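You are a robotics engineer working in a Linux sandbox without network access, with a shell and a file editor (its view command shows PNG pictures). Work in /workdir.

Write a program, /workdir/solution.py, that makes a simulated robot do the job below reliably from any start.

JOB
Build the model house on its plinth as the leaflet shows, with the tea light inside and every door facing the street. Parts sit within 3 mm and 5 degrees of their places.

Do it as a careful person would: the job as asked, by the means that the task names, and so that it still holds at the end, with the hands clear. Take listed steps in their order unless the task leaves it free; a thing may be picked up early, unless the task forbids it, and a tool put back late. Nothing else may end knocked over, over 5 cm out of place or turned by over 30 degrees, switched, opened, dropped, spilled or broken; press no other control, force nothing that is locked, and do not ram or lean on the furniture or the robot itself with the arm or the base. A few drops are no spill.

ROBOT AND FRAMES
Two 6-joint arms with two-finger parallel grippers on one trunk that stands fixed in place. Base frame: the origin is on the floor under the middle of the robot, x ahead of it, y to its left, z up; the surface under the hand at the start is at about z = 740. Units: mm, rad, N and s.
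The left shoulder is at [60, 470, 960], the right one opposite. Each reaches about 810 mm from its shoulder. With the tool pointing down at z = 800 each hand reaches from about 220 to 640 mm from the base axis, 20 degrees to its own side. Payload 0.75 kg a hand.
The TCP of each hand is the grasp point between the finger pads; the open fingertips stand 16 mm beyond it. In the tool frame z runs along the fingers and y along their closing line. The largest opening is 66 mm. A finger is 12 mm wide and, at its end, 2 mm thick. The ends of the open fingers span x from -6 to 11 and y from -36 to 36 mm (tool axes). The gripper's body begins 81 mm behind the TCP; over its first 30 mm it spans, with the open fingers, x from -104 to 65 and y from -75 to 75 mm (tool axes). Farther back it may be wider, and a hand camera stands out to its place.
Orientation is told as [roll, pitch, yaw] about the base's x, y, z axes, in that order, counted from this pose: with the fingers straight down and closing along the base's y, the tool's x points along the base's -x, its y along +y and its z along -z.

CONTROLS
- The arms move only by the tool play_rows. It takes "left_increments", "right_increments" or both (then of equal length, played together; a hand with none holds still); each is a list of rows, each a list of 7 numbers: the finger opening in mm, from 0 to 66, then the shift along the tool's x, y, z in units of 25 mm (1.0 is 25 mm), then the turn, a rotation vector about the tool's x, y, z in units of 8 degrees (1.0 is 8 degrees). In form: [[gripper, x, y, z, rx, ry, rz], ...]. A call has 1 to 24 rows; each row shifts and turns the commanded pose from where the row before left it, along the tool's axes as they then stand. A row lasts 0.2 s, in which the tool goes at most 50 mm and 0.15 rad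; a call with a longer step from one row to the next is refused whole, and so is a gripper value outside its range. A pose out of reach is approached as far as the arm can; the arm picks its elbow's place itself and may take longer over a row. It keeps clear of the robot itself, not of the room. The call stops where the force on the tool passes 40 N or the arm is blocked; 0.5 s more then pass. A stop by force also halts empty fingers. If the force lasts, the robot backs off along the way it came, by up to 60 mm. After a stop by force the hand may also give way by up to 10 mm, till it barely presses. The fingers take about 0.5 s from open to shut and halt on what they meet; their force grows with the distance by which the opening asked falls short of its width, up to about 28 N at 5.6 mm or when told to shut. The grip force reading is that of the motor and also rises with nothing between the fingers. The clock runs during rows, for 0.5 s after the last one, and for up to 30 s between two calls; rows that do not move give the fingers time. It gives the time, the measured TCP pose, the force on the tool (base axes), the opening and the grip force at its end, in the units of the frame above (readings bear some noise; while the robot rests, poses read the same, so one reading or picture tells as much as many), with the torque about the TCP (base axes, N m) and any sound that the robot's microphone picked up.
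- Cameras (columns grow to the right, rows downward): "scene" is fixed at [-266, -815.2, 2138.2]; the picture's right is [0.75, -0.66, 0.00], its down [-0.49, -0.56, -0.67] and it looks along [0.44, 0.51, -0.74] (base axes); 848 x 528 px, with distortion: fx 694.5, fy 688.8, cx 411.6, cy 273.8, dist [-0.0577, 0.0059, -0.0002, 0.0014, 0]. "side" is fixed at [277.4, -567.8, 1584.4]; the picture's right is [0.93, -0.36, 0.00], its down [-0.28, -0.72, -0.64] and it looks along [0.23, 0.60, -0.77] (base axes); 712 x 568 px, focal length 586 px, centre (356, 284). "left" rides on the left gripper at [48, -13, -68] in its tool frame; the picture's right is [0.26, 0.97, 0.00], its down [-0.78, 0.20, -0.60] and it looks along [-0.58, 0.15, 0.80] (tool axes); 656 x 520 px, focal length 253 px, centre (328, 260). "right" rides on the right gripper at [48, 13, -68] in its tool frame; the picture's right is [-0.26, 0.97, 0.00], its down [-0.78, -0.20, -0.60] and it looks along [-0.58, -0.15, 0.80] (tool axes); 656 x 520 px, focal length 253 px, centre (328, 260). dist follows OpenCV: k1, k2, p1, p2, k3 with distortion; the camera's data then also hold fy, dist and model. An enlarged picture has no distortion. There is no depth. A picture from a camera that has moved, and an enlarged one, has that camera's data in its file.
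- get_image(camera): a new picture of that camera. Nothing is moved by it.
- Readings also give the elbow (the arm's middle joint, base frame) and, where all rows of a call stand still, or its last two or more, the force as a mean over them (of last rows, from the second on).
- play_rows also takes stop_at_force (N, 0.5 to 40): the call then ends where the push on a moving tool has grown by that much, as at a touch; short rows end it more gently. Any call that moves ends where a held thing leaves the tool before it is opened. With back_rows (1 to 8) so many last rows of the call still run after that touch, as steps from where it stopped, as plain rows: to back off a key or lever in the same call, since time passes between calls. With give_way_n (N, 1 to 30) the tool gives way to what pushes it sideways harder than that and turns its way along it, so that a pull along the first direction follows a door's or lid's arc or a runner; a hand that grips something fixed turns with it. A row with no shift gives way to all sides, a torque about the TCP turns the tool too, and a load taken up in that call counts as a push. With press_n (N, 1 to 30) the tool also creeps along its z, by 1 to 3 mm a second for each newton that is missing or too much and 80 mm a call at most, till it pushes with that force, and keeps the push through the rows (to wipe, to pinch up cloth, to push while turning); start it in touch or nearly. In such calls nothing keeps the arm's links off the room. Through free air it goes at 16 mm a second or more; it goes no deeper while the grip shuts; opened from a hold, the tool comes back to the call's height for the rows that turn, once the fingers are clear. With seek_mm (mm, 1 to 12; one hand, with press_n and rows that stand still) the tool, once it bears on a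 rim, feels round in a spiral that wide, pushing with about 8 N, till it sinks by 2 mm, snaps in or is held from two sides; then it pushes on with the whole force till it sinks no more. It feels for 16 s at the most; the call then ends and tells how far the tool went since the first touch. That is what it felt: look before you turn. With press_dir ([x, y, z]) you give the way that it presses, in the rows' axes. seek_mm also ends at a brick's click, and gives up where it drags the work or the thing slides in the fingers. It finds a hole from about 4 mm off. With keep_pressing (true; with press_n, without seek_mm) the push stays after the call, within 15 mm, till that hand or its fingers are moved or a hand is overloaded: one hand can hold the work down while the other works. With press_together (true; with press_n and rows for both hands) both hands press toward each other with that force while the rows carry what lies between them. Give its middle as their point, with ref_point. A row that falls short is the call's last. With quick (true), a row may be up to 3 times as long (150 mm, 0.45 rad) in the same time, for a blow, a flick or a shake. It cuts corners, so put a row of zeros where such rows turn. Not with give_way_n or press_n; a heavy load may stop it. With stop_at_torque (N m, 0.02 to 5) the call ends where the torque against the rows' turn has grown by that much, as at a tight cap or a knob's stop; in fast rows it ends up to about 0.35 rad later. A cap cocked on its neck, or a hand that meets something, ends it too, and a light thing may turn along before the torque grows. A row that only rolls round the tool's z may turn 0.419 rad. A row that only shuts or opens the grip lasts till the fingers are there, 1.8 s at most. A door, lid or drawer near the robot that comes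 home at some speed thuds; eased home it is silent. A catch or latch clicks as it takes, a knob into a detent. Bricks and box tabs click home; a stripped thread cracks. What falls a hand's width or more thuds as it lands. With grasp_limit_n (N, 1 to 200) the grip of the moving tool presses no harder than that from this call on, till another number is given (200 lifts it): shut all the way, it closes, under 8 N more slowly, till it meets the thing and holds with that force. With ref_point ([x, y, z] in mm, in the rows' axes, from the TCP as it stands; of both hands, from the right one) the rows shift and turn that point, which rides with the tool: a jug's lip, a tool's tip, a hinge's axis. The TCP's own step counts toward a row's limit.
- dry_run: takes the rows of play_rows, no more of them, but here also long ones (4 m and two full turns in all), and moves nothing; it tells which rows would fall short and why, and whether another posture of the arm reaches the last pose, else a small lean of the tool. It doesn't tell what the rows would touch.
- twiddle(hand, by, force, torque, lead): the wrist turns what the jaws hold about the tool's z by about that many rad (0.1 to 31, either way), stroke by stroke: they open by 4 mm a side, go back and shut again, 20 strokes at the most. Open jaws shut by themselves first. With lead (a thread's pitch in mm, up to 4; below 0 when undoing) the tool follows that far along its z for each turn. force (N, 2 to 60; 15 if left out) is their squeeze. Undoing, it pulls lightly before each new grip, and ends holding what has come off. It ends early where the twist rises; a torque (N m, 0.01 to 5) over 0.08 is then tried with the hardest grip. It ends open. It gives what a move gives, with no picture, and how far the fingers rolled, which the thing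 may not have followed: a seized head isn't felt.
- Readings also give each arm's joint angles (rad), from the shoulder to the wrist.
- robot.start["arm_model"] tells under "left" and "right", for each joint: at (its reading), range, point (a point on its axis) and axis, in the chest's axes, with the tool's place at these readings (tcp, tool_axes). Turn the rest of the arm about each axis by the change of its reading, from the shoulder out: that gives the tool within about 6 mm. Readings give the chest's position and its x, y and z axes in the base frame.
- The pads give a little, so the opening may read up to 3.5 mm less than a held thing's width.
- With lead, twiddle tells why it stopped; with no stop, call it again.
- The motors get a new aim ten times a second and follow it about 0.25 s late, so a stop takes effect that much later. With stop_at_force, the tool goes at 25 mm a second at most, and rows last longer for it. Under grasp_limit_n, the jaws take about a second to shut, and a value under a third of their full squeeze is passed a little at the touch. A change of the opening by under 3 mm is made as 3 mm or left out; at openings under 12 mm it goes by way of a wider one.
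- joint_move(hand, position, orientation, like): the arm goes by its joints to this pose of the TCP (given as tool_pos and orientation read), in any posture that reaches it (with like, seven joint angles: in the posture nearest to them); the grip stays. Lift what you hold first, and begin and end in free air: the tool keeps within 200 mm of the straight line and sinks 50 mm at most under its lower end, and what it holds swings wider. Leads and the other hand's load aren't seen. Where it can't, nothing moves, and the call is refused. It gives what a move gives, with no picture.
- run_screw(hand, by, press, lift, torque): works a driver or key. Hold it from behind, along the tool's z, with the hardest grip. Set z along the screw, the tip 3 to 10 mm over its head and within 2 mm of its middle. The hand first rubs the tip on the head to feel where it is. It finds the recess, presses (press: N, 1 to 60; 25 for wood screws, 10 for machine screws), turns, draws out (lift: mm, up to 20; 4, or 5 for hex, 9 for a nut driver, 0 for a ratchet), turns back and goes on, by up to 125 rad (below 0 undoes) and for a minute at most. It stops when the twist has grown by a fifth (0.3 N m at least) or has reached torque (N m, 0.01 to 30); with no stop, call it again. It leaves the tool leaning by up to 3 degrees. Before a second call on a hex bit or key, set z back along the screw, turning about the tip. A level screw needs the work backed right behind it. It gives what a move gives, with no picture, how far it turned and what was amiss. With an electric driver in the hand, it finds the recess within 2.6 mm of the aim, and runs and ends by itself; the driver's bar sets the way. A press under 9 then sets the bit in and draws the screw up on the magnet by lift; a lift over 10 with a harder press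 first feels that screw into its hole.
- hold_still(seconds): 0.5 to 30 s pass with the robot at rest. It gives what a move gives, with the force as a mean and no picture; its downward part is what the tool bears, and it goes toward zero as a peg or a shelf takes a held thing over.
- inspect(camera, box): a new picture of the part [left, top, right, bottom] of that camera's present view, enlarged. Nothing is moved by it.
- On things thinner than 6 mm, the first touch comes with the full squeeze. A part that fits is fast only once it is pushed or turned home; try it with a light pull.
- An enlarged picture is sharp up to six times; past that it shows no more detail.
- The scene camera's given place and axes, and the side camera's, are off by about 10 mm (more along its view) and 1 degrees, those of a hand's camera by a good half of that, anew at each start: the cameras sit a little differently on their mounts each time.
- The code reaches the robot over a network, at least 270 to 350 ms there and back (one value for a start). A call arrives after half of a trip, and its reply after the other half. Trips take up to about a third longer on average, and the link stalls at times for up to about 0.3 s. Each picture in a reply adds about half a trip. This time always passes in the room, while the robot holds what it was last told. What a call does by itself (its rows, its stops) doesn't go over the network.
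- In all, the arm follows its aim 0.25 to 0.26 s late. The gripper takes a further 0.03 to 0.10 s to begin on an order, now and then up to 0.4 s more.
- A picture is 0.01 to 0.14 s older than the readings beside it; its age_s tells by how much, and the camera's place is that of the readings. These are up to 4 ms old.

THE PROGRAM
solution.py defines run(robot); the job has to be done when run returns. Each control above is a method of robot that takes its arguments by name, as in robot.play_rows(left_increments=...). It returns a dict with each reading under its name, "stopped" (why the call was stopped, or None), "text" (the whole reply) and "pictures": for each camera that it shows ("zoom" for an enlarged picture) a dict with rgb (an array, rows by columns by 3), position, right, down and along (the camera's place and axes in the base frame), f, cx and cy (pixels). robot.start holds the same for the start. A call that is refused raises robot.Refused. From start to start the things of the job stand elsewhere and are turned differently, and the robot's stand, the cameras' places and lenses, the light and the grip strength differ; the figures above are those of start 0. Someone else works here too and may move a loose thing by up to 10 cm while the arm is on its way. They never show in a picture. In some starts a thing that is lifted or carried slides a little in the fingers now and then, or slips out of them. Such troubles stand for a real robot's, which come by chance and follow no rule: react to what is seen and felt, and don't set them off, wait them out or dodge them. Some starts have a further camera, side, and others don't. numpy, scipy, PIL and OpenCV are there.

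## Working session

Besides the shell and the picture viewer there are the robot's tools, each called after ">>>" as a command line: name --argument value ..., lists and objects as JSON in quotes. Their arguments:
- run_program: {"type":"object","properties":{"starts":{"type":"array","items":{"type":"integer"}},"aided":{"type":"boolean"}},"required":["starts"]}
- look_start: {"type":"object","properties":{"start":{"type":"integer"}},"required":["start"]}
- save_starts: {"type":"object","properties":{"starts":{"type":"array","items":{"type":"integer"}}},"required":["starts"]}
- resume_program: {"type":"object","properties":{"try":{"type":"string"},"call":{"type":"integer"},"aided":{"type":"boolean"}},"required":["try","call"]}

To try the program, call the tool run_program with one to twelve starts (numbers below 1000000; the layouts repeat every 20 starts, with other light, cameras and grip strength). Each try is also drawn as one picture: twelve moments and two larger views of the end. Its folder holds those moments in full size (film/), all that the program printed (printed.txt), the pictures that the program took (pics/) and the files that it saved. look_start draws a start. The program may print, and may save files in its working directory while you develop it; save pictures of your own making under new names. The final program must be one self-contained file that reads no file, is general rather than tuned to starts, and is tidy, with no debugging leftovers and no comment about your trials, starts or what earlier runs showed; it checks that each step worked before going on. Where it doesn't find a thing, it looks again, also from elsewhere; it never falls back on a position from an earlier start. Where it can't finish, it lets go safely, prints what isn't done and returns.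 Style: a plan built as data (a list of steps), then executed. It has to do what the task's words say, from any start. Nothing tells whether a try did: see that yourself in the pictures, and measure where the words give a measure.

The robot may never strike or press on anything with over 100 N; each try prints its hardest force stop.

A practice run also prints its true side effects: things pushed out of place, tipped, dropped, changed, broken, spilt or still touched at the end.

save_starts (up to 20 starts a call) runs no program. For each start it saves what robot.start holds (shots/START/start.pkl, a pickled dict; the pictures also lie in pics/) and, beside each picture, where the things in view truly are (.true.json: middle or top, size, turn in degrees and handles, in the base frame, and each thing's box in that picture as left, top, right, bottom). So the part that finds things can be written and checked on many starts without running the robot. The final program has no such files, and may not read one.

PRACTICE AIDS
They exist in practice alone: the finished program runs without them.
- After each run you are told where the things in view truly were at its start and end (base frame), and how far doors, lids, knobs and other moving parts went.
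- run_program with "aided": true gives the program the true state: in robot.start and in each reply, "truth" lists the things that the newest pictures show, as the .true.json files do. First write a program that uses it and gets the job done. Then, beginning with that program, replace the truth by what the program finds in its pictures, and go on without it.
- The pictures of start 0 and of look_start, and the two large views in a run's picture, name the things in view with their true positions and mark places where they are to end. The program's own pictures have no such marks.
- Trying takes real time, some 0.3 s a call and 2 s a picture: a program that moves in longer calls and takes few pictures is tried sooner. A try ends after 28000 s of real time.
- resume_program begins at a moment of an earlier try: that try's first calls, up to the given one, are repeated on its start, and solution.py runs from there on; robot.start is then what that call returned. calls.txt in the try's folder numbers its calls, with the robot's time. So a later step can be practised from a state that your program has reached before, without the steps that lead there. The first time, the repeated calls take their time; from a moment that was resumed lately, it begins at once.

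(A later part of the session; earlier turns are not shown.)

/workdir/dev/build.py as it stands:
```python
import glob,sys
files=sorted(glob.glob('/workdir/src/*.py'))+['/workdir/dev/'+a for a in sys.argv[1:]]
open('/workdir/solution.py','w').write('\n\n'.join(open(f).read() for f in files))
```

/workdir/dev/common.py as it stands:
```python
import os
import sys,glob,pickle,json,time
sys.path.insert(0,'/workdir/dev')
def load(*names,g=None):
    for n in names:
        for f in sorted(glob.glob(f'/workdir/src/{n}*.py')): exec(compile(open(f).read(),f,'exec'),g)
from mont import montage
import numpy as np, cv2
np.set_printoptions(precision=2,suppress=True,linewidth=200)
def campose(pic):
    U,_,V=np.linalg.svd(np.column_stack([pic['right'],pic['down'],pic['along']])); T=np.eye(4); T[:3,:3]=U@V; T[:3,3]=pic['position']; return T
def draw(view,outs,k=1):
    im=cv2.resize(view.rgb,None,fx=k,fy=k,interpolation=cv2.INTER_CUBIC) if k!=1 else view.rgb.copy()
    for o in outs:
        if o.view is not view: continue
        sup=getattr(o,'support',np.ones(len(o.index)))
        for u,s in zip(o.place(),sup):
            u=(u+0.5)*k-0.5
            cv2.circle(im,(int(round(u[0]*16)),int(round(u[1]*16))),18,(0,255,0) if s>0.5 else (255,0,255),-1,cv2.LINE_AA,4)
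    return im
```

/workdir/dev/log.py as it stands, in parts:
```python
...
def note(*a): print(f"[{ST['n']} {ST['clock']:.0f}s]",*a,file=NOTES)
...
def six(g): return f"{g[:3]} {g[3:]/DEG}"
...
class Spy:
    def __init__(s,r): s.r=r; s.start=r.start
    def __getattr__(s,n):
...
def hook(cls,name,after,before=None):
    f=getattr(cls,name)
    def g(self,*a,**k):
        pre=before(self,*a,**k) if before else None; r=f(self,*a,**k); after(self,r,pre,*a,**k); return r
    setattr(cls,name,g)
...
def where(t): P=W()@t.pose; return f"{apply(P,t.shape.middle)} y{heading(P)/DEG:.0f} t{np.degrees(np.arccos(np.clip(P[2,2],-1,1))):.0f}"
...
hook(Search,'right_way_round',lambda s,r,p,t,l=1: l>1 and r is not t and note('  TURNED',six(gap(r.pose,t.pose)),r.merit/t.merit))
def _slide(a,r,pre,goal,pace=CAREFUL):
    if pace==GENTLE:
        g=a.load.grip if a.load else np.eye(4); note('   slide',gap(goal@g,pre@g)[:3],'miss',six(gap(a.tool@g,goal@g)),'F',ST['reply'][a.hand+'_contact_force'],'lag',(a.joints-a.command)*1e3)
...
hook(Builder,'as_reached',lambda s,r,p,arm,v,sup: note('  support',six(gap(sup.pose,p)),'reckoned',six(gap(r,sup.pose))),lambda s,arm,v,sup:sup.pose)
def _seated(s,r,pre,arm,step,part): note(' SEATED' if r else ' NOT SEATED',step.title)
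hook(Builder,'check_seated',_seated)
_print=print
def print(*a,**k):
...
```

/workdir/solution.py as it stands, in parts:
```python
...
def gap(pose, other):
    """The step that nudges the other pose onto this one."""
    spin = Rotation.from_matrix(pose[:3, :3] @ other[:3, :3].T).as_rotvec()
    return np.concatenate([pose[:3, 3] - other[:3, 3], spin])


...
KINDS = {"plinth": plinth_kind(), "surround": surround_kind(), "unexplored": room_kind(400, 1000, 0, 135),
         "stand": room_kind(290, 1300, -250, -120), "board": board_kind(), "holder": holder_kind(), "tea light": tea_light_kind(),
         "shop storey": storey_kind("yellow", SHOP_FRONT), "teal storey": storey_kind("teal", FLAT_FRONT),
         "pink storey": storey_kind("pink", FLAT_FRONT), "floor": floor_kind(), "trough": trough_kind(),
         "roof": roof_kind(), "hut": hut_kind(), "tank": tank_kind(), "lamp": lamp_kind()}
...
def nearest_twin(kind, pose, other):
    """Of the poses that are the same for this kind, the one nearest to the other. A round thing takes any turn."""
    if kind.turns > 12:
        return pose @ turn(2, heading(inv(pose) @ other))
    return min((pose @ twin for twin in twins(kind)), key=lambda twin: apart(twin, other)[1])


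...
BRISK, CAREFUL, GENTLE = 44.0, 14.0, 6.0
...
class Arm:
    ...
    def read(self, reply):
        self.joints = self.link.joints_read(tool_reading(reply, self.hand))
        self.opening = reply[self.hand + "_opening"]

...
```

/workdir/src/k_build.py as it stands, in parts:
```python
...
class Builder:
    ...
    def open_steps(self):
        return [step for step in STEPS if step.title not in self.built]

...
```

```bash
cd /workdir && cat src/i*.py src/j*.py
```

```text
# ----------------------------------------------------------------------------------------------
# Planning how a part gets to its place: with which arm and grasp, and by way of which resting places
# ----------------------------------------------------------------------------------------------

STANDOFF, LEAST_ROOM, ROOM_ENOUGH, REGRASP_COST = 65.0, 1.2, 6.0, 8.0
SKEWS = np.array([0, -8, 8, -16, 16, -24, 24]) * DEG
STAGES = (-205, 15), (-190, -105), (-200, 125), (-220, -205), (-220, 230), (-220, -305), (-220, 330)
Grasp = namedtuple("Grasp", "tool width cost")
Transfer = namedtuple("Transfer", "arm grasp skew pose final cost")


def backed(tool, distance=STANDOFF):
    """The tool drawn back from a grasp: against its fingers and upward, never sideways."""
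    way = 0.6 * Z - tool[:3, 2]
    return shift(*distance * unit(way - tool[:3, 1] * (way @ tool[:3, 1]))) @ tool


def skewed(tools, skew):
    """The tool poses turned about the upright through their pads. Closing then turns the part into line."""
    turned, pads = turn(2, skew) @ tools, tools[..., :3, :] @ [*PAD, 1]
    turned[..., :3, 3] += pads - turned[..., :3, :] @ [*PAD, 1]
    return turned


@cache
def grasps_of(name):
    """The tool poses, in the part's frame, in which only the pads touch it and it does not block the camera."""
    part, grasps = Thing(name, np.eye(4)), []
    for pinch in part.kind.pinches:
        cloud = gripper_cloud(pinch.width + 4, EITHER_CAMERA)
        for closing, angle in itertools.product((pinch.axis, -pinch.axis), range(0, 360, 10)):
            fingers = Z if abs(closing[2]) < 0.9 else X
            pads = frame(pinch.point, np.column_stack([np.cross(closing, fingers), closing, fingers]))
            tool = pads @ turn(1, angle * DEG) @ shift(*-PAD)
            sight = distance_to(part.kind.solids, apply(tool, EITHER_CAMERA)).min()
            if sight > 25 and clearance(cloud, [tool], [part], table=False) > 1:
                grasps.append(Grasp(tool, pinch.width, pinch.cost + max(0, 55 - sight) / 5))
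    return grasps


def best_opening(arm, tool, width, part, others):
    """The room that the fingers have on their way to or from a grasp, and the opening that gives the most."""
    way = [tool, backed(tool, 12), backed(tool, 35), backed(tool)]
    shut = clearance(arm.bare_cloud(width), [tool], others, ROOM_ENOUGH)
    options = []
    for opening in np.minimum(width + np.array([24, 16, 11, 7]), WIDEST) if shut >= LEAST_ROOM else ():
        room = clearance(arm.bare_cloud(opening), way, [part, *others], ROOM_ENOUGH)
        options.append((min(room, shut), round(room), -opening))
    room, _, opening = max(options, default=(shut, 0, -min(width + 7, WIDEST)))
    return room, -opening


def posture_costs(arm, tools, margin=0.015):
    """How awkward the tool poses are for the arm; infinite where it cannot take them."""
    joints = arm.link.joints_for(tools)
    shoulder, elbow, forearm, wrist = (joints[..., joint] for joint in (1, 2, 3, 4))
    costs = (30 * np.maximum(shoulder - 1.1, 0) + 12 * np.maximum(1.1 - elbow, 0) + 12 * np.maximum(0.55 - wrist, 0)
             + 0.5 * forearm ** 2 + 2 * (1 + tools[..., 2, 2]) + 0.05 * joints[..., 5] ** 2)
    palm = np.concatenate([PALM_POINTS[::9], FINGER[-1]])
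    lowest = (tools[..., 2, :3] @ palm.T).min(-1) + tools[..., 2, 3]
    return np.where(workable(joints, margin) & (lowest > TABLE_HEIGHT), costs, np.inf)


def resting_places(site, part, stages=STAGES):
    """Poses on the free table in front of the plinth in which the part would stay put."""
    others, poses = site.obstacles(but=part), []
    spots = [shift(x, y, -PLINTH_HEIGHT) for x, y in stages]
    disc = np.concatenate([circle(share * part.shape.radius, 4) for share in (0.1, 0.4, 0.7, 1)])
    spots = [spot for spot in site.plinth.pose @ spots
             if clearance((disc, np.zeros(len(disc))), [spot], others, table=False) > 15]
    for up in part.kind.ups:
        stance = lying(part.kind, up)
        size = np.ptp(apply(stance, part.shape.corners), axis=0)
        if size[2] < 3 * size[:2].min():
            poses += [spot @ turn(2, yaw * DEG) @ stance for spot in spots[:3] for yaw in range(0, 360, 20)]
    return poses


def plan_transfer(site, part, goals, ignored=()):
    """The first move of the cheapest way to bring the part to one of the goals, or None.

    Reach is worked out for every pose and grasp; room is checked only along the way that seems best.
    """
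    grasps, arms = grasps_of(part.name), list(site.arms.values())
    others = [thing for thing in site.obstacles(but=part) if thing not in ignored]
    poses = np.array([*[part.pose] * len(SKEWS), *goals, *resting_places(site, part)])
    rows = np.arange(len(poses))
    is_start, is_goal = rows < len(SKEWS), (rows >= len(SKEWS)) & (rows < len(SKEWS) + len(goals))
    tools = poses[:, None] @ np.array([grasp.tool for grasp in grasps])
    tools[is_start] = [skewed(tools[0], skew) for skew in SKEWS]
    costs = np.hstack([posture_costs(arm, tools) + [grasp.cost / 2 for grasp in grasps] for arm in arms])
    costs[is_goal] += np.hstack([posture_costs(arm, tools[is_goal], 0.035) for arm in arms])
    costs[is_start] += 25 * np.abs(SKEWS[:, None])
    costs[~is_start] += 2 * (1 - poses[~is_start, 2, 2, None])
    for tool in part.failed_grasps:
        costs += 2 * np.tile([np.linalg.norm(grasp.tool[:3, :3] - tool[:3, :3]) < 0.5 for grasp in grasps], len(arms))
    checked = set()
    while True:
        way, total = cheapest_way(costs, is_start, is_goal)
        fresh = {(row, column) for start, column, end in way for row in (start, end)} - checked
        if not fresh:
            break
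        for row, column in fresh:
            arm, index = arms[column // len(grasps)], column % len(grasps)
            tool, room = tools[row, index], 0
            if workable(arm.link.joints_for(np.array([backed(tool), shift(z=40) @ tool]))).all():
                room = best_opening(arm, tool, grasps[index].width, Thing(part.name, poses[row]), others)[0]
            costs[row, column] += 8 / room - 8 / ROOM_ENOUGH if room >= LEAST_ROOM else np.inf
        checked |= fresh
    if not way:
        return None
    start, column, end = way[0]
    return Transfer(arms[column // len(grasps)], grasps[column % len(grasps)], SKEWS[start], poses[end],
                    is_goal[end], total)


def cheapest_way(costs, is_start, is_goal):
    """Up to three moves (row from, column, row to) from a start row to a goal row, and their cost."""
    usable = np.flatnonzero(np.isfinite(costs).any(0))
    costs, levels = costs[:, usable], [np.where(is_goal, 0, np.inf)]
    for _ in range(3):
        onward = (costs + levels[-1][:, None])[~is_start].min(0) + REGRASP_COST
        levels.append(np.where(is_goal, 0, (costs + onward).min(1, initial=np.inf)))
    row, way = levels[-1][is_start].argmin(), []
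    total = levels[-1][row]
    while np.isfinite(total) and not is_goal[row]:
        onward = costs + np.where(is_start, np.inf, levels[2 - len(way)])[:, None]
        column = (costs[row] + onward.min(0)).argmin()
        way.append((row, usable[column], onward[:, column].argmin()))
        row = way[-1][2]
    return way, total


def lies_over(thing, part, pose):
    """Whether the thing is in the way of lifting the part straight up from this pose."""
    spots = part.shape.spots[:500]
    way = [shift(z=height) @ pose for height in (5, 15, 30, 50)]
    return clearance((spots, np.zeros(len(spots))), way, [thing], table=False) < -1.5


def refuge(site, arm):
    """The best resting place for the part that the arm holds."""
    part, grip, width = arm.load
    poses = np.array(resting_places(site, part))
    tools = poses @ inv(grip)
    costs = posture_costs(arm, tools) - 2 * poses[:, 2, 2]
    for index in np.argsort(costs)[:np.isfinite(costs).sum()]:
        if clearance(arm.bare_cloud(width + 7), [tools[index]], site.obstacles()) > 0.5:
            return poses[index]
    level = shift(*site.plinth.pose[:3] @ [*STAGES[0], -PLINTH_HEIGHT, 1]) @ frame((0, 0, 0), (arm.tool @ grip)[:3, :3])
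    return shift(z=TABLE_HEIGHT - apply(level @ inv(grip), arm.cloud()[0])[:, 2].min()) @ level
# ----------------------------------------------------------------------------------------------
# The leaflet's steps
# ----------------------------------------------------------------------------------------------

# The part goes on an earlier one, at seat in that one's frame. It comes in from entry (counted from the seat),
# and is guided by what it goes into over the last depth mm.
Step = namedtuple("Step", "title part on seat entry depth push hidden_by", defaults=(1.0, None))
STEPS = [
    Step("tea light", "tea light", "plinth", HOUSE_SITE, (0, 0, 24), 5, hidden_by="shop"),
    Step("shop", "shop storey", "plinth", HOUSE_SITE, (0, 0, 24), 8),
    Step("lower floor", "floor", "shop", (0, 0, 40), (0, 0, 20), 6),
    Step("teal storey", "teal storey", "lower floor", (0, 0, 11), (0, 0, 24), 8),
    Step("lower trough", "trough", "lower floor", (-52, 0, 11), (-6, 0, 26), 11, push=-1.0),
    Step("upper floor", "floor", "teal storey", (0, 0, 40), (0, 0, 20), 6),
    Step("pink storey", "pink storey", "upper floor", (0, 0, 11), (0, 0, 24), 8),
    Step("upper trough", "trough", "upper floor", (-52, 0, 11), (-6, 0, 26), 11, push=-1.0),
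    Step("roof", "roof", "pink storey", (0, 0, 40), (0, 0, 20), 6),
    Step("stair hut", "hut", "roof", (BAY, 0, 11), (0, 0, 24), 8),
    Step("water tank", "tank", "roof", (-BAY, 0, 11), (-6, 0, 24), 8),
    Step("street lamp", "lamp", "plinth", LAMP_HOLE - 14 * Z, (0, 0, 30), 14),
]
```

```bash
cd /workdir && cat src/k*.py; cat dev/lab.py dev/v2.py dev/v3.py
```

```text
# ----------------------------------------------------------------------------------------------
# Carrying the steps out
# ----------------------------------------------------------------------------------------------

MOVES_PER_STEP = 24
SECOND_AIMS = (0, 0), (0, 0), (1, 0), (0, 1), (-1, 0), (0, -1)
SEATED_WITHIN = spread((2.6, 2.6, 2.5), (3.5, 3.5, 4))


class Builder:
    def __init__(self, robot):
        self.arms = {hand: Arm(robot, hand) for hand in ("right", "left")}
        self.site = Site(self.arms)
        self.built, self.places, self.lost = {}, {}, []
        self.working, self.house_in_doubt = self.arms["left"], False

    def loose_parts(self, name=None):
        return [part for part in self.site.parts if part not in self.built.values() and name in (None, part.name)]

    def open_steps(self):
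        return [step for step in STEPS if step.title not in self.built]

    # -- Looking around

    def use(self, arm):
        """Parks the other arm, where it overlooks the table."""
        other = self.working
        if other not in (arm, None):
            pose = shift(330, other.side * 330, 1020) @ turn(2, -other.side * 35 * DEG) @ frame((0, 0, 0), FINGERS_DOWN)
            other.asked = WIDEST
            other.travel(other.link.joints_for(pose), self.site.obstacles())
        self.working = arm
        return arm

    def arm_near(self, place):
        aside = place[1] - self.site.plinth.middle[1]
        return self.use(self.working if self.working and abs(aside) < 60 else self.arms["left" if aside > 0 else "right"])

    def explore(self):
        """Finds the plinth, learns the arms' faults at it, and finds the parts on the boards beside it."""
        site, areas = self.site, []
        for arm in self.arms.values():
            site.calibrate(self.use(arm))
            areas.append(site.survey(arm, apply(site.plinth.pose, [15, arm.side * 255, -PLINTH_HEIGHT]), 185))
        self.lost = [(name, None) for name in site.census([step.part for step in STEPS], areas)]
        for area in areas:
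            site.census(["board"], [area])
        for lamp in self.loose_parts("lamp"):
            if lamp.pose[2, 2] > 0.98:
                site.note_holder(lamp, [view for area in areas for view in area.views])
        site.unexplored = []
        self.built["plinth"], self.places["plinth"] = site.plinth, site.plinth.pose
        for step in STEPS:
            self.places[step.title] = self.places[step.on] @ shift(*step.seat)

    def lose(self, part):
        self.site.parts.remove(part)
        self.lost.append((part.name, part.middle))

    def seek_lost(self, needed):
        """Looks for the lost parts where they were last and, if the needed one is among them, all over the table."""
        places = [(np.array([*last[:2], TABLE_HEIGHT]), 150) for _, last in self.lost if last is not None]
        everywhere = [(apply(self.site.plinth.pose, [x, y, -PLINTH_HEIGHT]), 170)
                      for x, y in ((0, 0), (15, -270), (-180, -150), (-180, 150), (15, 270))]
        for index, (middle, half) in enumerate(places + everywhere):
            if self.lost and (index < len(places) or not self.loose_parts(needed)):
                area = self.site.survey(self.arm_near(middle), middle, half)
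                self.lost = [(name, None) for name in self.site.census([name for name, _ in self.lost], [area])]

    def examine(self, part):
        """Makes sure from two sides how the part lies; it is lost if it is not there."""
        views = self.site.close_views(self.arm_near(part.middle), part.corners, part.pose[:3, 0])
        search = self.site.search(part, *views)
        seen = search.near(part.pose, spread(10, 15))
        if seen:
            part.pose = nearest_twin(part.kind, search.right_way_round(seen, 1.05).pose, part.pose)
            part.examined = True
        else:
            self.lose(part)

    def notice_changes(self):
        """Gives True if a loose part is seen to be gone from its place."""
        views = [arm.snap() for arm in self.arms.values()]
        gone = [part for part in self.loose_parts() if any(self.site.deserted(part, view) for view in views)]
        for part in gone:
            self.lose(part)
        return bool(gone)

    # -- Checking the house

    def in_place(self, step, pose):
        place = self.places[step.title]
        return (np.abs(gap(nearest_twin(KINDS[step.part], pose, place), place)) < SEATED_WITHIN).all()

    def check_house(self):
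        """Looks the house over. From the first part on that seems out of place, the steps count as open again."""
        done = [step for step in STEPS if step.title in self.built]
        points = np.concatenate([part.corners for part in self.built.values()])
        views = self.site.close_views(self.arm_near(self.site.plinth.middle), points, self.site.plinth.pose[:3, 0])
        sound = True
        for step in done:
            part = self.built[step.title]
            if step.hidden_by not in self.built:
                seen = self.site.search(part, *views).fitted(part.pose, spread(2, 2))
                sound = sound and seen.quality > CONVINCING - 0.08 and self.in_place(step, seen.pose)
            if not sound:
                self.built.pop(step.title).examined = False
        self.house_in_doubt = False

    # -- Picking up

    def pick(self, part, transfer):
        """Grasps and lifts the part. Gives False if a close look shows that things do not lie as was thought."""
        arm, grasp, site = self.use(transfer.arm), transfer.grasp, self.site
        arm.asked = WIDEST
        arm.travel(arm.link.joints_for(backed(skewed(part.pose @ grasp.tool, transfer.skew))), site.obstacles())
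        if self.notice_changes():
            return False
        seen = site.search(part, arm.snap(part.corners, 25)).near(part.pose, spread((8, 8, 4), (4, 4, 12)))
        if not seen or displacement(part.kind, seen.pose, part.pose) > 9:
            part.examined = False
            part.failed_grasps.append(grasp.tool)
            return False
        part.pose = nearest_twin(part.kind, seen.pose, part.pose)
        tool = skewed(part.pose @ grasp.tool, transfer.skew)
        room, arm.asked = best_opening(arm, tool, grasp.width, part, site.obstacles(but=part))
        if room < LEAST_ROOM / 2:
            return False
        part.examined = False
        arm.slide(backed(tool, 22))
        arm.settle(tool, np.clip(room / 2, 0.8, 1.5))
        arm.set_fingers(0)
        part.failed_grasps.append(grasp.tool)
        arm.load = Load(part, inv(skewed(arm.tool, -transfer.skew)) @ part.pose, grasp.width)
        site.parts.remove(part)
        if arm.holding:
            arm.slide(shift(z=40) @ arm.tool)
        self.look_in_hand(arm)
        part.failed_grasps.pop()
        return True

    def look_in_hand(self, arm, around=()):
        """Corrects the grip from a picture of the held part and of the things around."""
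        part, grip, _ = arm.load
        if not arm.holding:
            raise Mishap(f"the {part.name} is not in the hand")
        part.pose = arm.tool @ grip
        view = arm.snap(np.concatenate([part.corners, *(thing.corners for thing in around)]), 10)
        seen = self.site.search(part, view).near(part.pose, spread(7, 18))
        if not seen:
            raise Mishap(f"the {part.name} is not made out in the hand")
        part.pose = nearest_twin(part.kind, seen.pose, part.pose)
        arm.load = arm.load._replace(grip=inv(arm.link.tool(view.joints)) @ part.pose)
        return view

    # -- Putting down

    def require_room(self, arm, pose):
        """Makes sure that the part, as it sits in the hand now, can be put at this pose."""
        part, grip, width = arm.load
        tool = pose @ inv(grip)
        room = best_opening(arm, tool, width, Thing(part.name, pose), self.site.obstacles())[0]
        if room < -0.5 or not workable(arm.link.joints_for(tool), -0.01):
            raise Mishap(f"the {part.name} sits badly in the hand")

    def bring(self, arm, pose):
        """Takes the held part over this pose, and straight down to it."""
        below = [thing.corners[:, 2].max() for thing in self.site.things if thing.name != "surround"
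                 and np.linalg.norm((thing.middle - pose[:3, 3])[:2]) < 90]
        rise = max(0, max(below, default=0) + 15 - pose[2, 3])
        arm.travel(arm.link.joints_for(shift(z=rise + 8) @ pose @ inv(arm.load.grip)), self.site.obstacles())
        arm.carry_to(pose, 0, CAREFUL)

    def let_go(self, arm):
        """Opens the fingers as far as there is room, and draws back."""
        arm.relax()
        part, grip, width = arm.load
        part.pose, arm.load = arm.tool @ grip, None
        opening = best_opening(arm, arm.tool, width, part, self.site.obstacles())[1]
        self.site.parts.append(part)
        arm.set_fingers(opening)
        arm.glide(arm.link.joints_for(np.array([backed(arm.tool, 20), backed(arm.tool)])), CAREFUL)
        return part

    def set_down(self, arm, pose):
        self.require_room(arm, pose)
        self.bring(arm, shift(z=22) @ pose)
        self.look_in_hand(arm)
        arm.line_up(pose, 6, 3)
        if arm.press(pose, 0.5) > 5:
            raise Mishap("the resting place is not free")
        self.let_go(arm).examined = True

    def seat(self, arm, step, twin):
        """Puts the held part in its place, looking afresh and trying again if it meets a rim."""
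        place, support = self.places[step.title] @ twin, self.built[step.on]
        entry = shift(*self.site.plinth.pose[:3, :3] @ step.entry) @ place
        self.require_room(arm, place)
        self.bring(arm, entry)
        for aim in SECOND_AIMS:
            view = self.look_in_hand(arm, [support])
            self.require_room(arm, place)
            self.house_in_doubt = True
            goal = shift(*aim) @ self.as_reached(arm, view, support) @ inv(support.pose) @ place
            arm.line_up(goal, step.depth + 3.5, 0.8)
            if arm.press(goal, step.push) < 2.8:
                break
            arm.relax()
            arm.slide(shift(z=step.entry[2] - arm.offset(goal)[2]) @ arm.tool)
            arm.carry_to(entry, 0, CAREFUL)
        else:
            raise Mishap(f"the {step.title} does not go in")
        for _ in range(3):
            off = gap(arm.tool @ arm.load.grip, place)
            if np.hypot(*off[:2]) > 1.2 or abs(off[5]) > 1.2 * DEG:
                arm.carry_to(place, off[2] - 0.5, touching=True)
        self.let_go(arm)

    def as_reached(self, arm, view, support):
        """Where the support is by the arm's own reckoning, going by the view of it and of the plinth."""
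        reckoned, held = view.pose, arm.load.thing
        seen = [self.site.plinth]
        if support is not self.site.plinth:
            seen.append(Thing(support.name, support.pose).believe(spread((1.2, 1.2, 0.2), (0.2, 0.2, 1.5))))
        others = [held, *(thing for thing in self.site.parts if thing is not support)]
        view.believe(spread(1.0, 0.2))
        for reach in 2.5, 0.7:
            held.pose = view.pose @ inv(arm.link.true_mount) @ arm.load.grip
            fit([view], seen, others, reach, 0.2)
        return reckoned @ inv(view.pose) @ seen[-1].pose

    # -- One move

    def set_aside(self, parts):
        """The move that takes the first of these parts, for which there is one, out of the way."""
        for part in parts:
            transfer = plan_transfer(self.site, part, resting_places(self.site, part, STAGES[::-1]))
            if transfer:
                return part, transfer._replace(final=False)
        raise Mishap("no way is found to get at the part")

    def next_move(self, step):
        """The part to move next for this step, and how: the step's own, or one that is in its way."""
        place, loose = self.places[step.title], self.loose_parts()
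        goals = [place @ twin for twin in twins(KINDS[step.part])]
        for ignored in (), loose:
            plans = [(part, plan_transfer(self.site, part, goals, ignored)) for part in self.loose_parts(step.part)]
            part, transfer = min(plans, key=lambda plan: plan[1].cost if plan[1] else np.inf)
            if transfer:
                break
        else:
            part.examined = False
            raise Mishap(f"no way is found to move the {step.part}")
        others = [other for other in loose if other is not part]
        on_top = [other for other in others if lies_over(other, part, part.pose) or lies_over(other, part, place)]
        if on_top:
            return self.set_aside([max(on_top, key=lambda other: other.middle[2])])
        if not ignored:
            return part, transfer
        tools = [skewed(part.pose @ transfer.grasp.tool, transfer.skew), transfer.pose @ transfer.grasp.tool]
        cloud = transfer.arm.bare_cloud(transfer.grasp.width + 10)
        rooms = {other: clearance(cloud, [*tools, *map(backed, tools)], [other], table=False) for other in others}
        return self.set_aside([other for other in sorted(rooms, key=rooms.get) if rooms[other] < ROOM_ENOUGH])

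    def advance(self, step):
        """Ticks the step off if its part is seen to sit in its place; else makes one move toward that."""
        self.seek_lost(step.part)
        place = self.places[step.title]
        for part in sorted(self.loose_parts(step.part), key=lambda part: apart(part.pose, place)[0]):
            if not part.examined:
                self.examine(part)
            if part.examined and self.in_place(step, part.pose):
                part.pose, self.built[step.title], self.house_in_doubt = place, part, False
                return
        if self.house_in_doubt:
            self.check_house()
        if not self.loose_parts(step.part):
            raise Mishap(f"the {step.part} is not found")
        if step is not self.open_steps()[0] or any(last is not None for _, last in self.lost):
            return
        part, transfer = self.next_move(step)
        if not part.examined:
            self.examine(part)
        elif self.pick(part, transfer):
            if transfer.final:
                self.seat(transfer.arm, step, inv(place) @ transfer.pose)
            else:
                self.set_down(transfer.arm, transfer.pose)

    def recover(self):
        """After a mishap: puts down what is still held, or notes where it was lost, and lifts the hand."""
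        arm = self.working
        if arm.holding:
            part, grip, width = arm.load
            arm.slide(shift(z=30) @ arm.tool)
            pose = refuge(self.site, arm)
            self.bring(arm, shift(z=22) @ pose)
            arm.press(pose, 0.5)
            self.let_go(arm)
            return
        if arm.load:
            part, grip, width = arm.load
            part.pose, arm.load = arm.tool @ grip, None
            self.lost.append((part.name, part.middle))
            self.house_in_doubt |= np.linalg.norm((part.middle - self.site.plinth.middle)[:2]) < 150
            arm.set_fingers(max(arm.opening, width) + 6)
        arm.slide(backed(arm.tool, 50))

    # -- The whole job

    def attempt(self, action, *arguments):
        """Does the action, and sets things right if it goes wrong. Gives True if it went well."""
        for index, action in enumerate([partial(action, *arguments), *[self.recover] * 3]):
            try:
                action()
                return index == 0
            except Mishap as mishap:
                print(f"Mishap: {mishap}.")
        return False

    def build(self):
        """Works through the steps in their order, and ends with a check of the whole house."""
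        moves = {step.title: MOVES_PER_STEP for step in STEPS}
        while self.open_steps() and moves[self.open_steps()[0].title] > 0:
            step = self.open_steps()[0]
            moves[step.title] -= 1
            self.attempt(self.advance, step)
            if not self.open_steps():
                self.attempt(self.check_house)


def run(robot):
    builder = Builder(robot)
    if any(builder.attempt(builder.explore) for _ in range(2)):
        builder.build()
    builder.attempt(builder.use, None)
    undone = [step.title for step in builder.open_steps()]
    print(f"Not done: {', '.join(undone)}." if undone else "The house is built.")
from common import *
load('a_','b_','c_','d_','e_','f_','g_','h_','i_','j_',g=globals())
NAMES={'flower trough':'trough','balcony floor':'floor','roof terrace':'roof','stair hut':'hut','water tank':'tank','street lamp':'lamp','storey board':'board','balcony board':'board'}
def truth(s):
    T={}
    for f in sorted(glob.glob(f'/workdir/shots/{s%20}/pics/*.true.json')):
        for t in json.load(open(f))['things']: T[(t['name'],tuple(t['centre']))]=t
    out=[]
    for t in T.values():
        n=NAMES.get(t['name'],t['name'])
        if n not in KINDS: continue
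        k=KINDS[n]; c=np.array(t['centre']); mid=k.shape.middle.copy()
        if n=='floor': mid[2]=11.75
        if n in('hut','tank','trough'): mid[2]=t['size'][2]/2
        if n=='board': c[2]=744
        th=Thing(n,shift(*c)@turn(2,(t['yaw']+90)*DEG)@shift(*-mid)); th.tilt=t.get('tilt',0); th.centre=c; out.append(th)
        if n=='lamp': h=Thing('holder',th.pose@shift(z=-2)); h.tilt=0; h.centre=h.middle; out.append(h)
    return out
def mkview(link,p):
    v=View(p['pic'],link.camera(p['joints']),screens=[(FINGER_SCREEN,inv(link.true_mount)@s) for s in finger_seats(p['opening'])]); v.joints=p['joints']; v.h=p['h']; v.tag=p['tag']; return v
PL=shift(548,-22,766)
def unpack(p):
    v=View(p['pic'],p['pose'],screens=[(FINGER_SCREEN,s) for s in p['seats']],paving=p['paving']); v.joints=p['joints']; return v
KIT=['shop storey','teal storey','pink storey','trough','trough','tea light','hut','tank','lamp','roof','floor','floor']
def overlay(v,things,k=1):
    return draw(v,[Outline(v,t,things) for t in things if t.name not in('surround','unexplored')],k)
def views_of(run):
    out={}
    with open(f'/workdir/runs/{run}/log.pkl','rb') as f:
        while True:
            try: d=pickle.load(f)
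            except EOFError: break
            if 'pic' in d: out[d['i']]=d
    return out
def things_of(d,key='after'): return [Thing(n,p) for n,p in d[key]]
def plot(series,w=260,h=200,title=''):
    im=np.full((h,w,3),255,np.uint8); xs=np.concatenate([s[0] for s in series]); ys=np.concatenate([s[1] for s in series])
    x0,x1,y0,y1=xs.min(),xs.max()+1e-9,ys.min(),ys.max()+1e-9
    cols=[(200,0,0),(0,150,0),(0,0,220),(0,160,200),(180,0,180),(120,120,0)]
    for (x,y),c in zip(series,cols*3):
        p=np.column_stack([10+(np.array(x)-x0)/(x1-x0)*(w-20),h-10-(np.array(y)-y0)/(y1-y0)*(h-40)]).astype(np.int32)
        cv2.polylines(im,[p],False,c,1,cv2.LINE_AA)
        for u in p: cv2.circle(im,tuple(map(int,u)),1,c,-1)
    cv2.putText(im,f'{title} x{x0:.0f}..{x1:.0f} y{y0:.0f}..{y1:.0f}',(2,14),0,0.42,(0,0,0),1,cv2.LINE_AA); return im
from lab import *
import sys
# usage: run:i,i,i ... ; env K=before|after|none
ims=[]; key=os.environ.get('K','after')
for a in sys.argv[1:]:
    run,idx=a.split(':'); V=views_of(run)
    for i in idx.split(','):
        d=V[int(i)]; v=unpack(d)
        if key=='after': v.pose=d['pose_after']
        im=v.rgb.copy() if key=='none' else overlay(v,things_of(d,key))
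        im=np.ascontiguousarray(im); cv2.putText(im,f'{run[-7:]} {i}',(4,18),0,0.6,(255,255,0),2); ims.append(im)
n=int(os.environ.get('N',3)); w=int(os.environ.get('W',520)); h=w*520//656
ims=[cv2.resize(i,(w,h),interpolation=cv2.INTER_AREA) for i in ims]
while len(ims)%n: ims.append(ims[0]*0)
cv2.imwrite('/tmp/m.png',np.vstack([np.hstack(ims[i:i+n]) for i in range(0,len(ims),n)])[...,::-1])
from lab import *
V=views_of(sys.argv[1]); last={}
for i,d in V.items():
    out=[]
    for t in d['truth'] or []:
        c=t['centre']
        if abs(c[1]+22)<8 and 495<c[0]<600:
            key=(t['name'],round(c[2]/30)); val=(int(c[0]),int(c[1]),int(c[2]),int(t['yaw']),t.get('tilt'))
            if last.get(key)!=val and not (d['held'] and key not in last): out.append(f"{t['name'][:6]}{val}".replace(' ',''))
            last[key]=val
    if out: print(i,*out)
print({t['name']:t.get('size') for d in V.values() for t in d['truth'] or []})
```

```bash
cd /workdir && python3 - <<'E'
s=open('dev/log.py').read()
s=s.replace("def __init__(s,r): s.r=r; s.start=r.start","def __init__(s,r): s.r=r; s.start=r.start; s.Refused=r.Refused")
s=s.replace("def _slide(a,r,pre,goal,pace=CAREFUL):","def _slide(a,r,pre,goal,pace=CAREFUL,touching=False):")
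s=s.replace("""def _seated(s,r,pre,arm,step,part): note(' SEATED' if r else ' NOT SEATED',step.title)
hook(Builder,'check_seated',_seated)
""","""def _inplace(s,r,pre,step,pose):
    g=gap(nearest_twin(KINDS[step.part],pose,s.places[step.title]),s.places[step.title])
    if np.linalg.norm(g[:3])<30: note(' IN PLACE' if r else ' NOT IN PLACE',step.title,six(g))
hook(Builder,'in_place',_inplace)
hook(Builder,'check_house',lambda s,r,p: note(' CHECKED house, open:',[t.title for t in s.open_steps()][:1],f"view{ST['view']}"))
hook(Builder,'lose',lambda s,r,p,part: note(' LOSE',part.name,where(part),f"view{ST['view']}"))
""")
open('dev/log.py','w').write(s)
E
python3 dev/build.py log.py && python3 -c "
import ast;ast.parse(open('solution.py').read())"
```

```text
(no output)
```

>>> run_program --starts '[0,10,3]' --aided true

```text
start 0: the program ran to its end; ended at 4063 s after 1562 calls; force stops 0; side effects: none; picture: runs/012_start0/film.png
truly, at the start (base frame, mm): tea light middle [468.0, 336.0, 766.0], turned 155.0 degrees; shop storey middle [574.0, 116.0, 771.0], turned -90.0 degrees; teal storey middle [603.0, 218.0, 771.0], turned -90.0 degrees; pink storey middle [654.0, 324.0, 771.0], turned -67.0 degrees; flower trough middle [494.0, 228.0, 763.0], turned -146.0 degrees; flower trough middle [530.0, 332.0, 763.0], turned -127.0 degrees; balcony floor middle [601.0, -172.0, 760.0], turned -90.0 degrees; balcony floor middle [601.0, -262.0, 760.0], turned -90.0 degrees; roof terrace middle [513.0, -350.0, 758.0], turned -90.0 degrees; stair hut middle [467.0, -161.0, 770.0], turned 15.0 degrees; water tank middle [488.0, -262.0, 769.0], turned -90.0 degrees; street lamp middle [623.0, -347.0, 811.0], turned -90.0 degrees;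 storey board middle [558.0, 218.0, 744.0], turned -90.0 degrees; street plinth middle [548.0, -22.0, 757.0], turned -90.0 degrees; balcony board middle [558.0, -262.0, 752.0], turned -90.0 degrees; orange t-shirt middle [559.0, 506.0, 772.0], its own corners (two of the hem, then the upper outer ends) [[563.0, 427.0, 741.0], [555.0, 499.0, 741.0], [657.0, 555.0, 741.0], [482.0, 451.0, 741.0]], the middle of its top edge [581.0, 590.0, 745.0], 20% lying open
truly, at the end (base frame, mm): tea light middle [571.0, -22.0, 784.0], turned 49.0 degrees; shop storey middle [572.0, -22.0, 789.0], turned -90.0 degrees; teal storey middle [571.0, -22.0, 840.0], turned -90.0 degrees; pink storey middle [571.0, -22.0, 891.0], turned -90.0 degrees; flower trough middle [510.0, -21.0, 777.0], turned -104.0 degrees; flower trough middle [520.0, -22.0, 832.0], turned -91.0 degrees; balcony floor middle [559.0, -21.0, 868.0], turned -90.0 degrees; balcony floor middle [559.0, -22.0, 817.0], turned -90.0 degrees; roof terrace middle [513.0, -350.0, 758.0], turned -90.0 degrees; stair hut middle [467.0, -161.0, 770.0], turned 15.0 degrees; water tank middle [488.0, -262.0, 769.0], turned -90.0 degrees; street lamp middle [623.0, -347.0, 811.0], turned -90.0 degrees; orange t-shirt middle [559.0, 506.0, 772.0], its own corners (two of the hem, then the upper outer ends) [[563.0, 427.0, 741.0], [555.0, 499.0, 741.0], [657.0, 555.0, 741.0], [482.0, 451.0, 741.0]], the middle of its top edge [581.0, 590.0, 745.0], 20% lying open; storey board middle [558.0, 218.0, 744.0], turned -90.0 degrees
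 is now the measured one.
Mishap: no way is found to get at the part.
Mishap: stopped in row 3 (right hand): the arm was blocked (hand on something outside); the commanded pose is now the measured one.
Mishap: no way is found to get at the part.
Mishap: stopped in row 3 (right hand): the arm was blocked (hand on something outside); the commanded pose is now the measured one.
Mishap: stopped in row 4 (right hand): the arm was blocked (hand on something outside); the commanded pose is now the measured one.
Mishap: stopped in row 4 (right hand): the arm was blocked (hand on something outside); the commanded pose is now the measured one.
Mishap: no way is found to get at the part.
Mishap: stopped in row 4 (right hand): the arm was blocked (hand on something outside); the commanded pose is now the measured one.
Mishap: stopped in row 4 (right hand): the arm was blocked (hand on something outside); the commanded pose is now the measured one.
Mishap: stopped in row 4 (right hand): the arm was blocked (hand on something outside); the commanded pose is now the measured one.
Mishap: no way is found to get at the part.
Mishap: stopped in row 4 (right hand): the arm was blocked (hand on something outside); the commanded pose is now the measured one.
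Mishap: stopped in row 4 (right hand): the arm was blocked (hand on something outside); the commanded pose is now the measured one.
Mishap: stopped in row 4 (right hand): the arm was blocked (hand on something outside); the commanded pose is now the measured one.
Mishap: no way is found to get at the part.
Mishap: stopped in row 4 (right hand): the arm was blocked (hand on something outside); the commanded pose is now the measured one.
Mishap: stopped in row 4 (right hand): the arm was blocked (hand on something outside); the commanded pose is now the measured one.
Mishap: stopped in row 4 (right hand): the arm was blocked; the commanded pose is now the measured one.
Mishap: stopped in row 3 (right hand): the arm was blocked; the commanded pose is now the measured one.
Mishap: stopped in row 4 (right hand): the arm was blocked (hand on something outside); the commanded pose is now the measured one.
Mishap: stopped in row 4 (right hand): the arm was blocked (hand on something outside); the commanded pose is now the measured one.
Mishap: stopped in row 4 (right hand): the arm was blocked (hand on something outside); the commanded pose is now the measured one.
Not done: upper trough, roof, stair hut, water tank, street lamp.

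start 10: the program ran to its end; ended at 2962 s after 1255 calls; force stops 0; side effects: none; picture: runs/012_start10/film.png
truly, at the start (base frame, mm): tea light middle [497.0, 106.0, 766.0], turned -129.0 degrees; shop storey middle [594.0, 146.0, 771.0], turned -23.0 degrees; teal storey middle [591.0, 242.0, 771.0], turned -80.0 degrees; pink storey middle [599.0, 353.0, 771.0], turned 138.0 degrees; flower trough middle [465.0, 229.0, 763.0], turned -112.0 degrees; flower trough middle [459.0, 349.0, 763.0], turned 81.0 degrees; balcony floor middle [571.0, -153.0, 760.0], turned 59.0 degrees; balcony floor middle [601.0, -262.0, 760.0], turned -90.0 degrees; roof terrace middle [513.0, -350.0, 758.0], turned -90.0 degrees; stair hut middle [461.0, -195.0, 770.0], turned 18.0 degrees; water tank middle [488.0, -262.0, 769.0], turned -90.0 degrees; street lamp middle [623.0, -347.0, 811.0], turned -90.0 degrees; street plinth middle [548.0, -22.0, 757.0], turned -90.0 degrees; storey board middle [547.0, 235.0, 744.0], turned -80.0 degrees; balcony board middle [558.0, -262.0, 752.0], turned -90.0 degrees
truly, at the end (base frame, mm): tea light middle [570.0, -22.0, 784.0], turned 174.0 degrees; shop storey middle [570.0, -22.0, 789.0], turned -90.0 degrees; teal storey middle [570.0, -22.0, 840.0], turned -90.0 degrees; pink storey middle [569.0, -23.0, 891.0], turned -90.0 degrees; flower trough middle [518.0, -21.0, 832.0], turned -90.0 degrees; flower trough middle [518.0, -23.0, 883.0], turned -91.0 degrees; balcony floor middle [557.0, -22.0, 868.0], turned -90.0 degrees; balcony floor middle [558.0, -22.0, 817.0], turned -90.0 degrees; roof terrace middle [570.0, -23.0, 917.0], turned -90.0 degrees; stair hut middle [590.0, -23.0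, 940.0], turned -90.0 degrees; water tank middle [419.0, 49.0, 755.0], turned -77.0 degrees; street lamp middle [623.0, -347.0, 811.0], turned -90.0 degrees; balcony board middle [558.0, -262.0, 752.0], turned -90.0 degrees; checked napkin middle [573.0, -484.0, 764.0], its own corners [[554.0, -579.0, 753.0], [615.0, -478.0, 740.0], [524.0, -388.0, 740.0], [471.0, -527.0, 741.0]], 24% lying open; storey board middle [547.0, 235.0, 744.0], turned -80.0 degrees; orange t-shirt middle [559.0, 506.0, 772.0], its own corners (two of the hem, then the upper outer ends) [[563.0, 427.0, 741.0], [555.0, 499.0, 741.0], [657.0, 555.0, 741.0], [482.0, 451.0, 741.0]], the middle of its top edge [581.0, 590.0, 745.0], 20% lying open
arm falls short.
Mishap: the tank is not found.
Mishap: the right arm falls short.
Mishap: the right arm falls short.
Mishap: the right arm falls short.
Mishap: the tank is not found.
Mishap: the right arm falls short.
Mishap: the right arm falls short.
Mishap: the right arm falls short.
Mishap: the tank is not found.
Mishap: the right arm falls short.
Mishap: the right arm falls short.
Mishap: the right arm falls short.
Mishap: the tank is not found.
Mishap: the right arm falls short.
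Mishap: the right arm falls short.
Mishap: the right arm falls short.
Mishap: the tank is not found.
Mishap: the right arm falls short.
Mishap: the right arm falls short.
Mishap: the right arm falls short.
Mishap: the tank is not found.
Mishap: the right arm falls short.
Mishap: the right arm falls short.
Mishap: the right arm falls short.
Mishap: the tank is not found.
Mishap: the right arm falls short.
Mishap: the right arm falls short.
Mishap: the right arm falls short.
Mishap: the tank is not found.
Mishap: the right arm falls short.
Mishap: the right arm falls short.
Mishap: the right arm falls short.
Mishap: the tank is not found.
Mishap: the right arm falls short.
Mishap: the right arm falls short.
Mishap: the right arm falls short.
Mishap: the tank is not found.
Mishap: the right arm falls short.
Mishap: the right arm falls short.
Mishap: the right arm falls short.
Mishap: the tank is not found.
Mishap: the right arm falls short.
Mishap: the right arm falls short.
Mishap: the right arm falls short.
Mishap: the tank is not found.
Mishap: the right arm falls short.
Mishap: the right arm falls short.
Mishap: the right arm falls short.
Mishap: the tank is not found.
Mishap: the right arm falls short.
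Mishap: the right arm falls short.
Mishap: the right arm falls short.
Mishap: the tank is not found.
Mishap: the right arm falls short.
Mishap: the right arm falls short.
Mishap: the right arm falls short.
Mishap: the tank is not found.
Mishap: the right arm falls short.
Mishap: the right arm falls short.
Mishap: the right arm falls short.
Mishap: the tank is not found.
Mishap: the right arm falls short.
Mishap: the right arm falls short.
Mishap: the right arm falls short.
Mishap: the tank is not found.
Mishap: the right arm falls short.
Mishap: the right arm falls short.
Mishap: the right arm falls short.
Mishap: the tank is not found.
Mishap: the right arm falls short.
Mishap: the right arm falls short.
Mishap: the right arm falls short.
Not done: water tank, street lamp.

start 3: the program ran to its end; ended at 4147 s after 1349 calls; force stops 0; side effects: none; picture: runs/012_start3/film.png
truly, at the start (base frame, mm): tea light middle [496.0, 73.0, 762.0], turned 115.0 degrees; shop storey middle [595.0, 131.0, 771.0], turned -88.0 degrees; teal storey middle [627.0, 224.0, 771.0], turned -111.0 degrees; pink storey middle [463.0, 302.0, 771.0], turned 109.0 degrees; flower trough middle [500.0, 180.0, 763.0], turned -168.0 degrees; flower trough middle [479.0, 230.0, 763.0], turned -25.0 degrees; balcony floor middle [567.0, -173.0, 760.0], turned -71.0 degrees; balcony floor middle [601.0, -262.0, 760.0], turned -90.0 degrees; roof terrace middle [513.0, -350.0, 758.0], turned -90.0 degrees; stair hut middle [458.0, -195.0, 770.0], turned 94.0 degrees; water tank middle [474.0, -268.0, 769.0], turned -157.0 degrees; street lamp middle [623.0, -347.0, 811.0], turned -90.0 degrees; storey board middle [547.0, 217.0, 744.0], turned -88.0 degrees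; street plinth middle [548.0, -22.0, 757.0], turned -90.0 degrees
truly, at the end (base frame, mm): tea light middle [571.0, -22.0, 784.0], turned 152.0 degrees; shop storey middle [570.0, -22.0, 789.0], turned -90.0 degrees; teal storey middle [569.0, -22.0, 840.0], turned -91.0 degrees; pink storey middle [569.0, -22.0, 891.0], turned -91.0 degrees; flower trough middle [518.0, -21.0, 832.0], turned 89.0 degrees; flower trough middle [517.0, -20.0, 883.0], turned -91.0 degrees; balcony floor middle [557.0, -21.0, 868.0], turned -91.0 degrees; balcony floor middle [558.0, -22.0, 817.0], turned -91.0 degrees; roof terrace middle [513.0, -350.0, 758.0], turned -90.0 degrees; stair hut middle [329.0, -325.0, 761.0], turned 30.0 degrees; water tank middle [474.0, -268.0, 769.0], turned -157.0 degrees; street lamp middle [623.0, -347.0, 811.0], turned -90.0 degrees; storey board middle [547.0, 217.0, 744.0], turned -88.0 degrees; balcony board middle [558.0, -262.0, 752.0], turned -90.0 degrees; checked napkin middle [573.0, -484.0, 764.0], its own corners [[554.0, -579.0, 751.0], [614.0, -478.0, 740.0], [524.0, -388.0, 740.0], [471.0, -527.0, 741.0]], 24% lying open; orange t-shirt middle [559.0, 506.0, 772.0], its own corners (two of the hem, then the upper outer ends) [[563.0, 427.0, 741.0], [555.0, 499.0, 741.0], [657.0, 555.0, 741.0], [482.0, 451.0, 741.0]], the middle of its top edge [581.0, 590.0, 745.0], 20% lying open
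Mishap: stopped in row 7 (right hand): the held thing left the tool; the commanded pose is now the measured one.
Mishap: stopped in row 6 (left hand): the held thing left the tool; the commanded pose is now the measured one.
Mishap: the floor is not made out in the hand.
Mishap: the teal storey is not made out in the hand.
Mishap: the trough is not found.
Mishap: the trough is not found.
Mishap: the trough is not found.
Mishap: the trough is not found.
Mishap: the trough is not found.
Mishap: the trough is not found.
Mishap: the trough is not found.
Mishap: the trough is not found.
Mishap: the trough is not found.
Mishap: no way is found to get at the part.
Mishap: no way is found to get at the part.
Mishap: no way is found to get at the part.
Mishap: no way is found to get at the part.
Mishap: the right arm falls short.
Mishap: no way is found to get at the part.
Mishap: no way is found to get at the part.
Mishap: no way is found to get at the part.
Mishap: no way is found to get at the part.
Mishap: no way is found to get at the part.
Mishap: no way is found to get at the part.
Not done: upper trough, roof, stair hut, water tank, street lamp.
```

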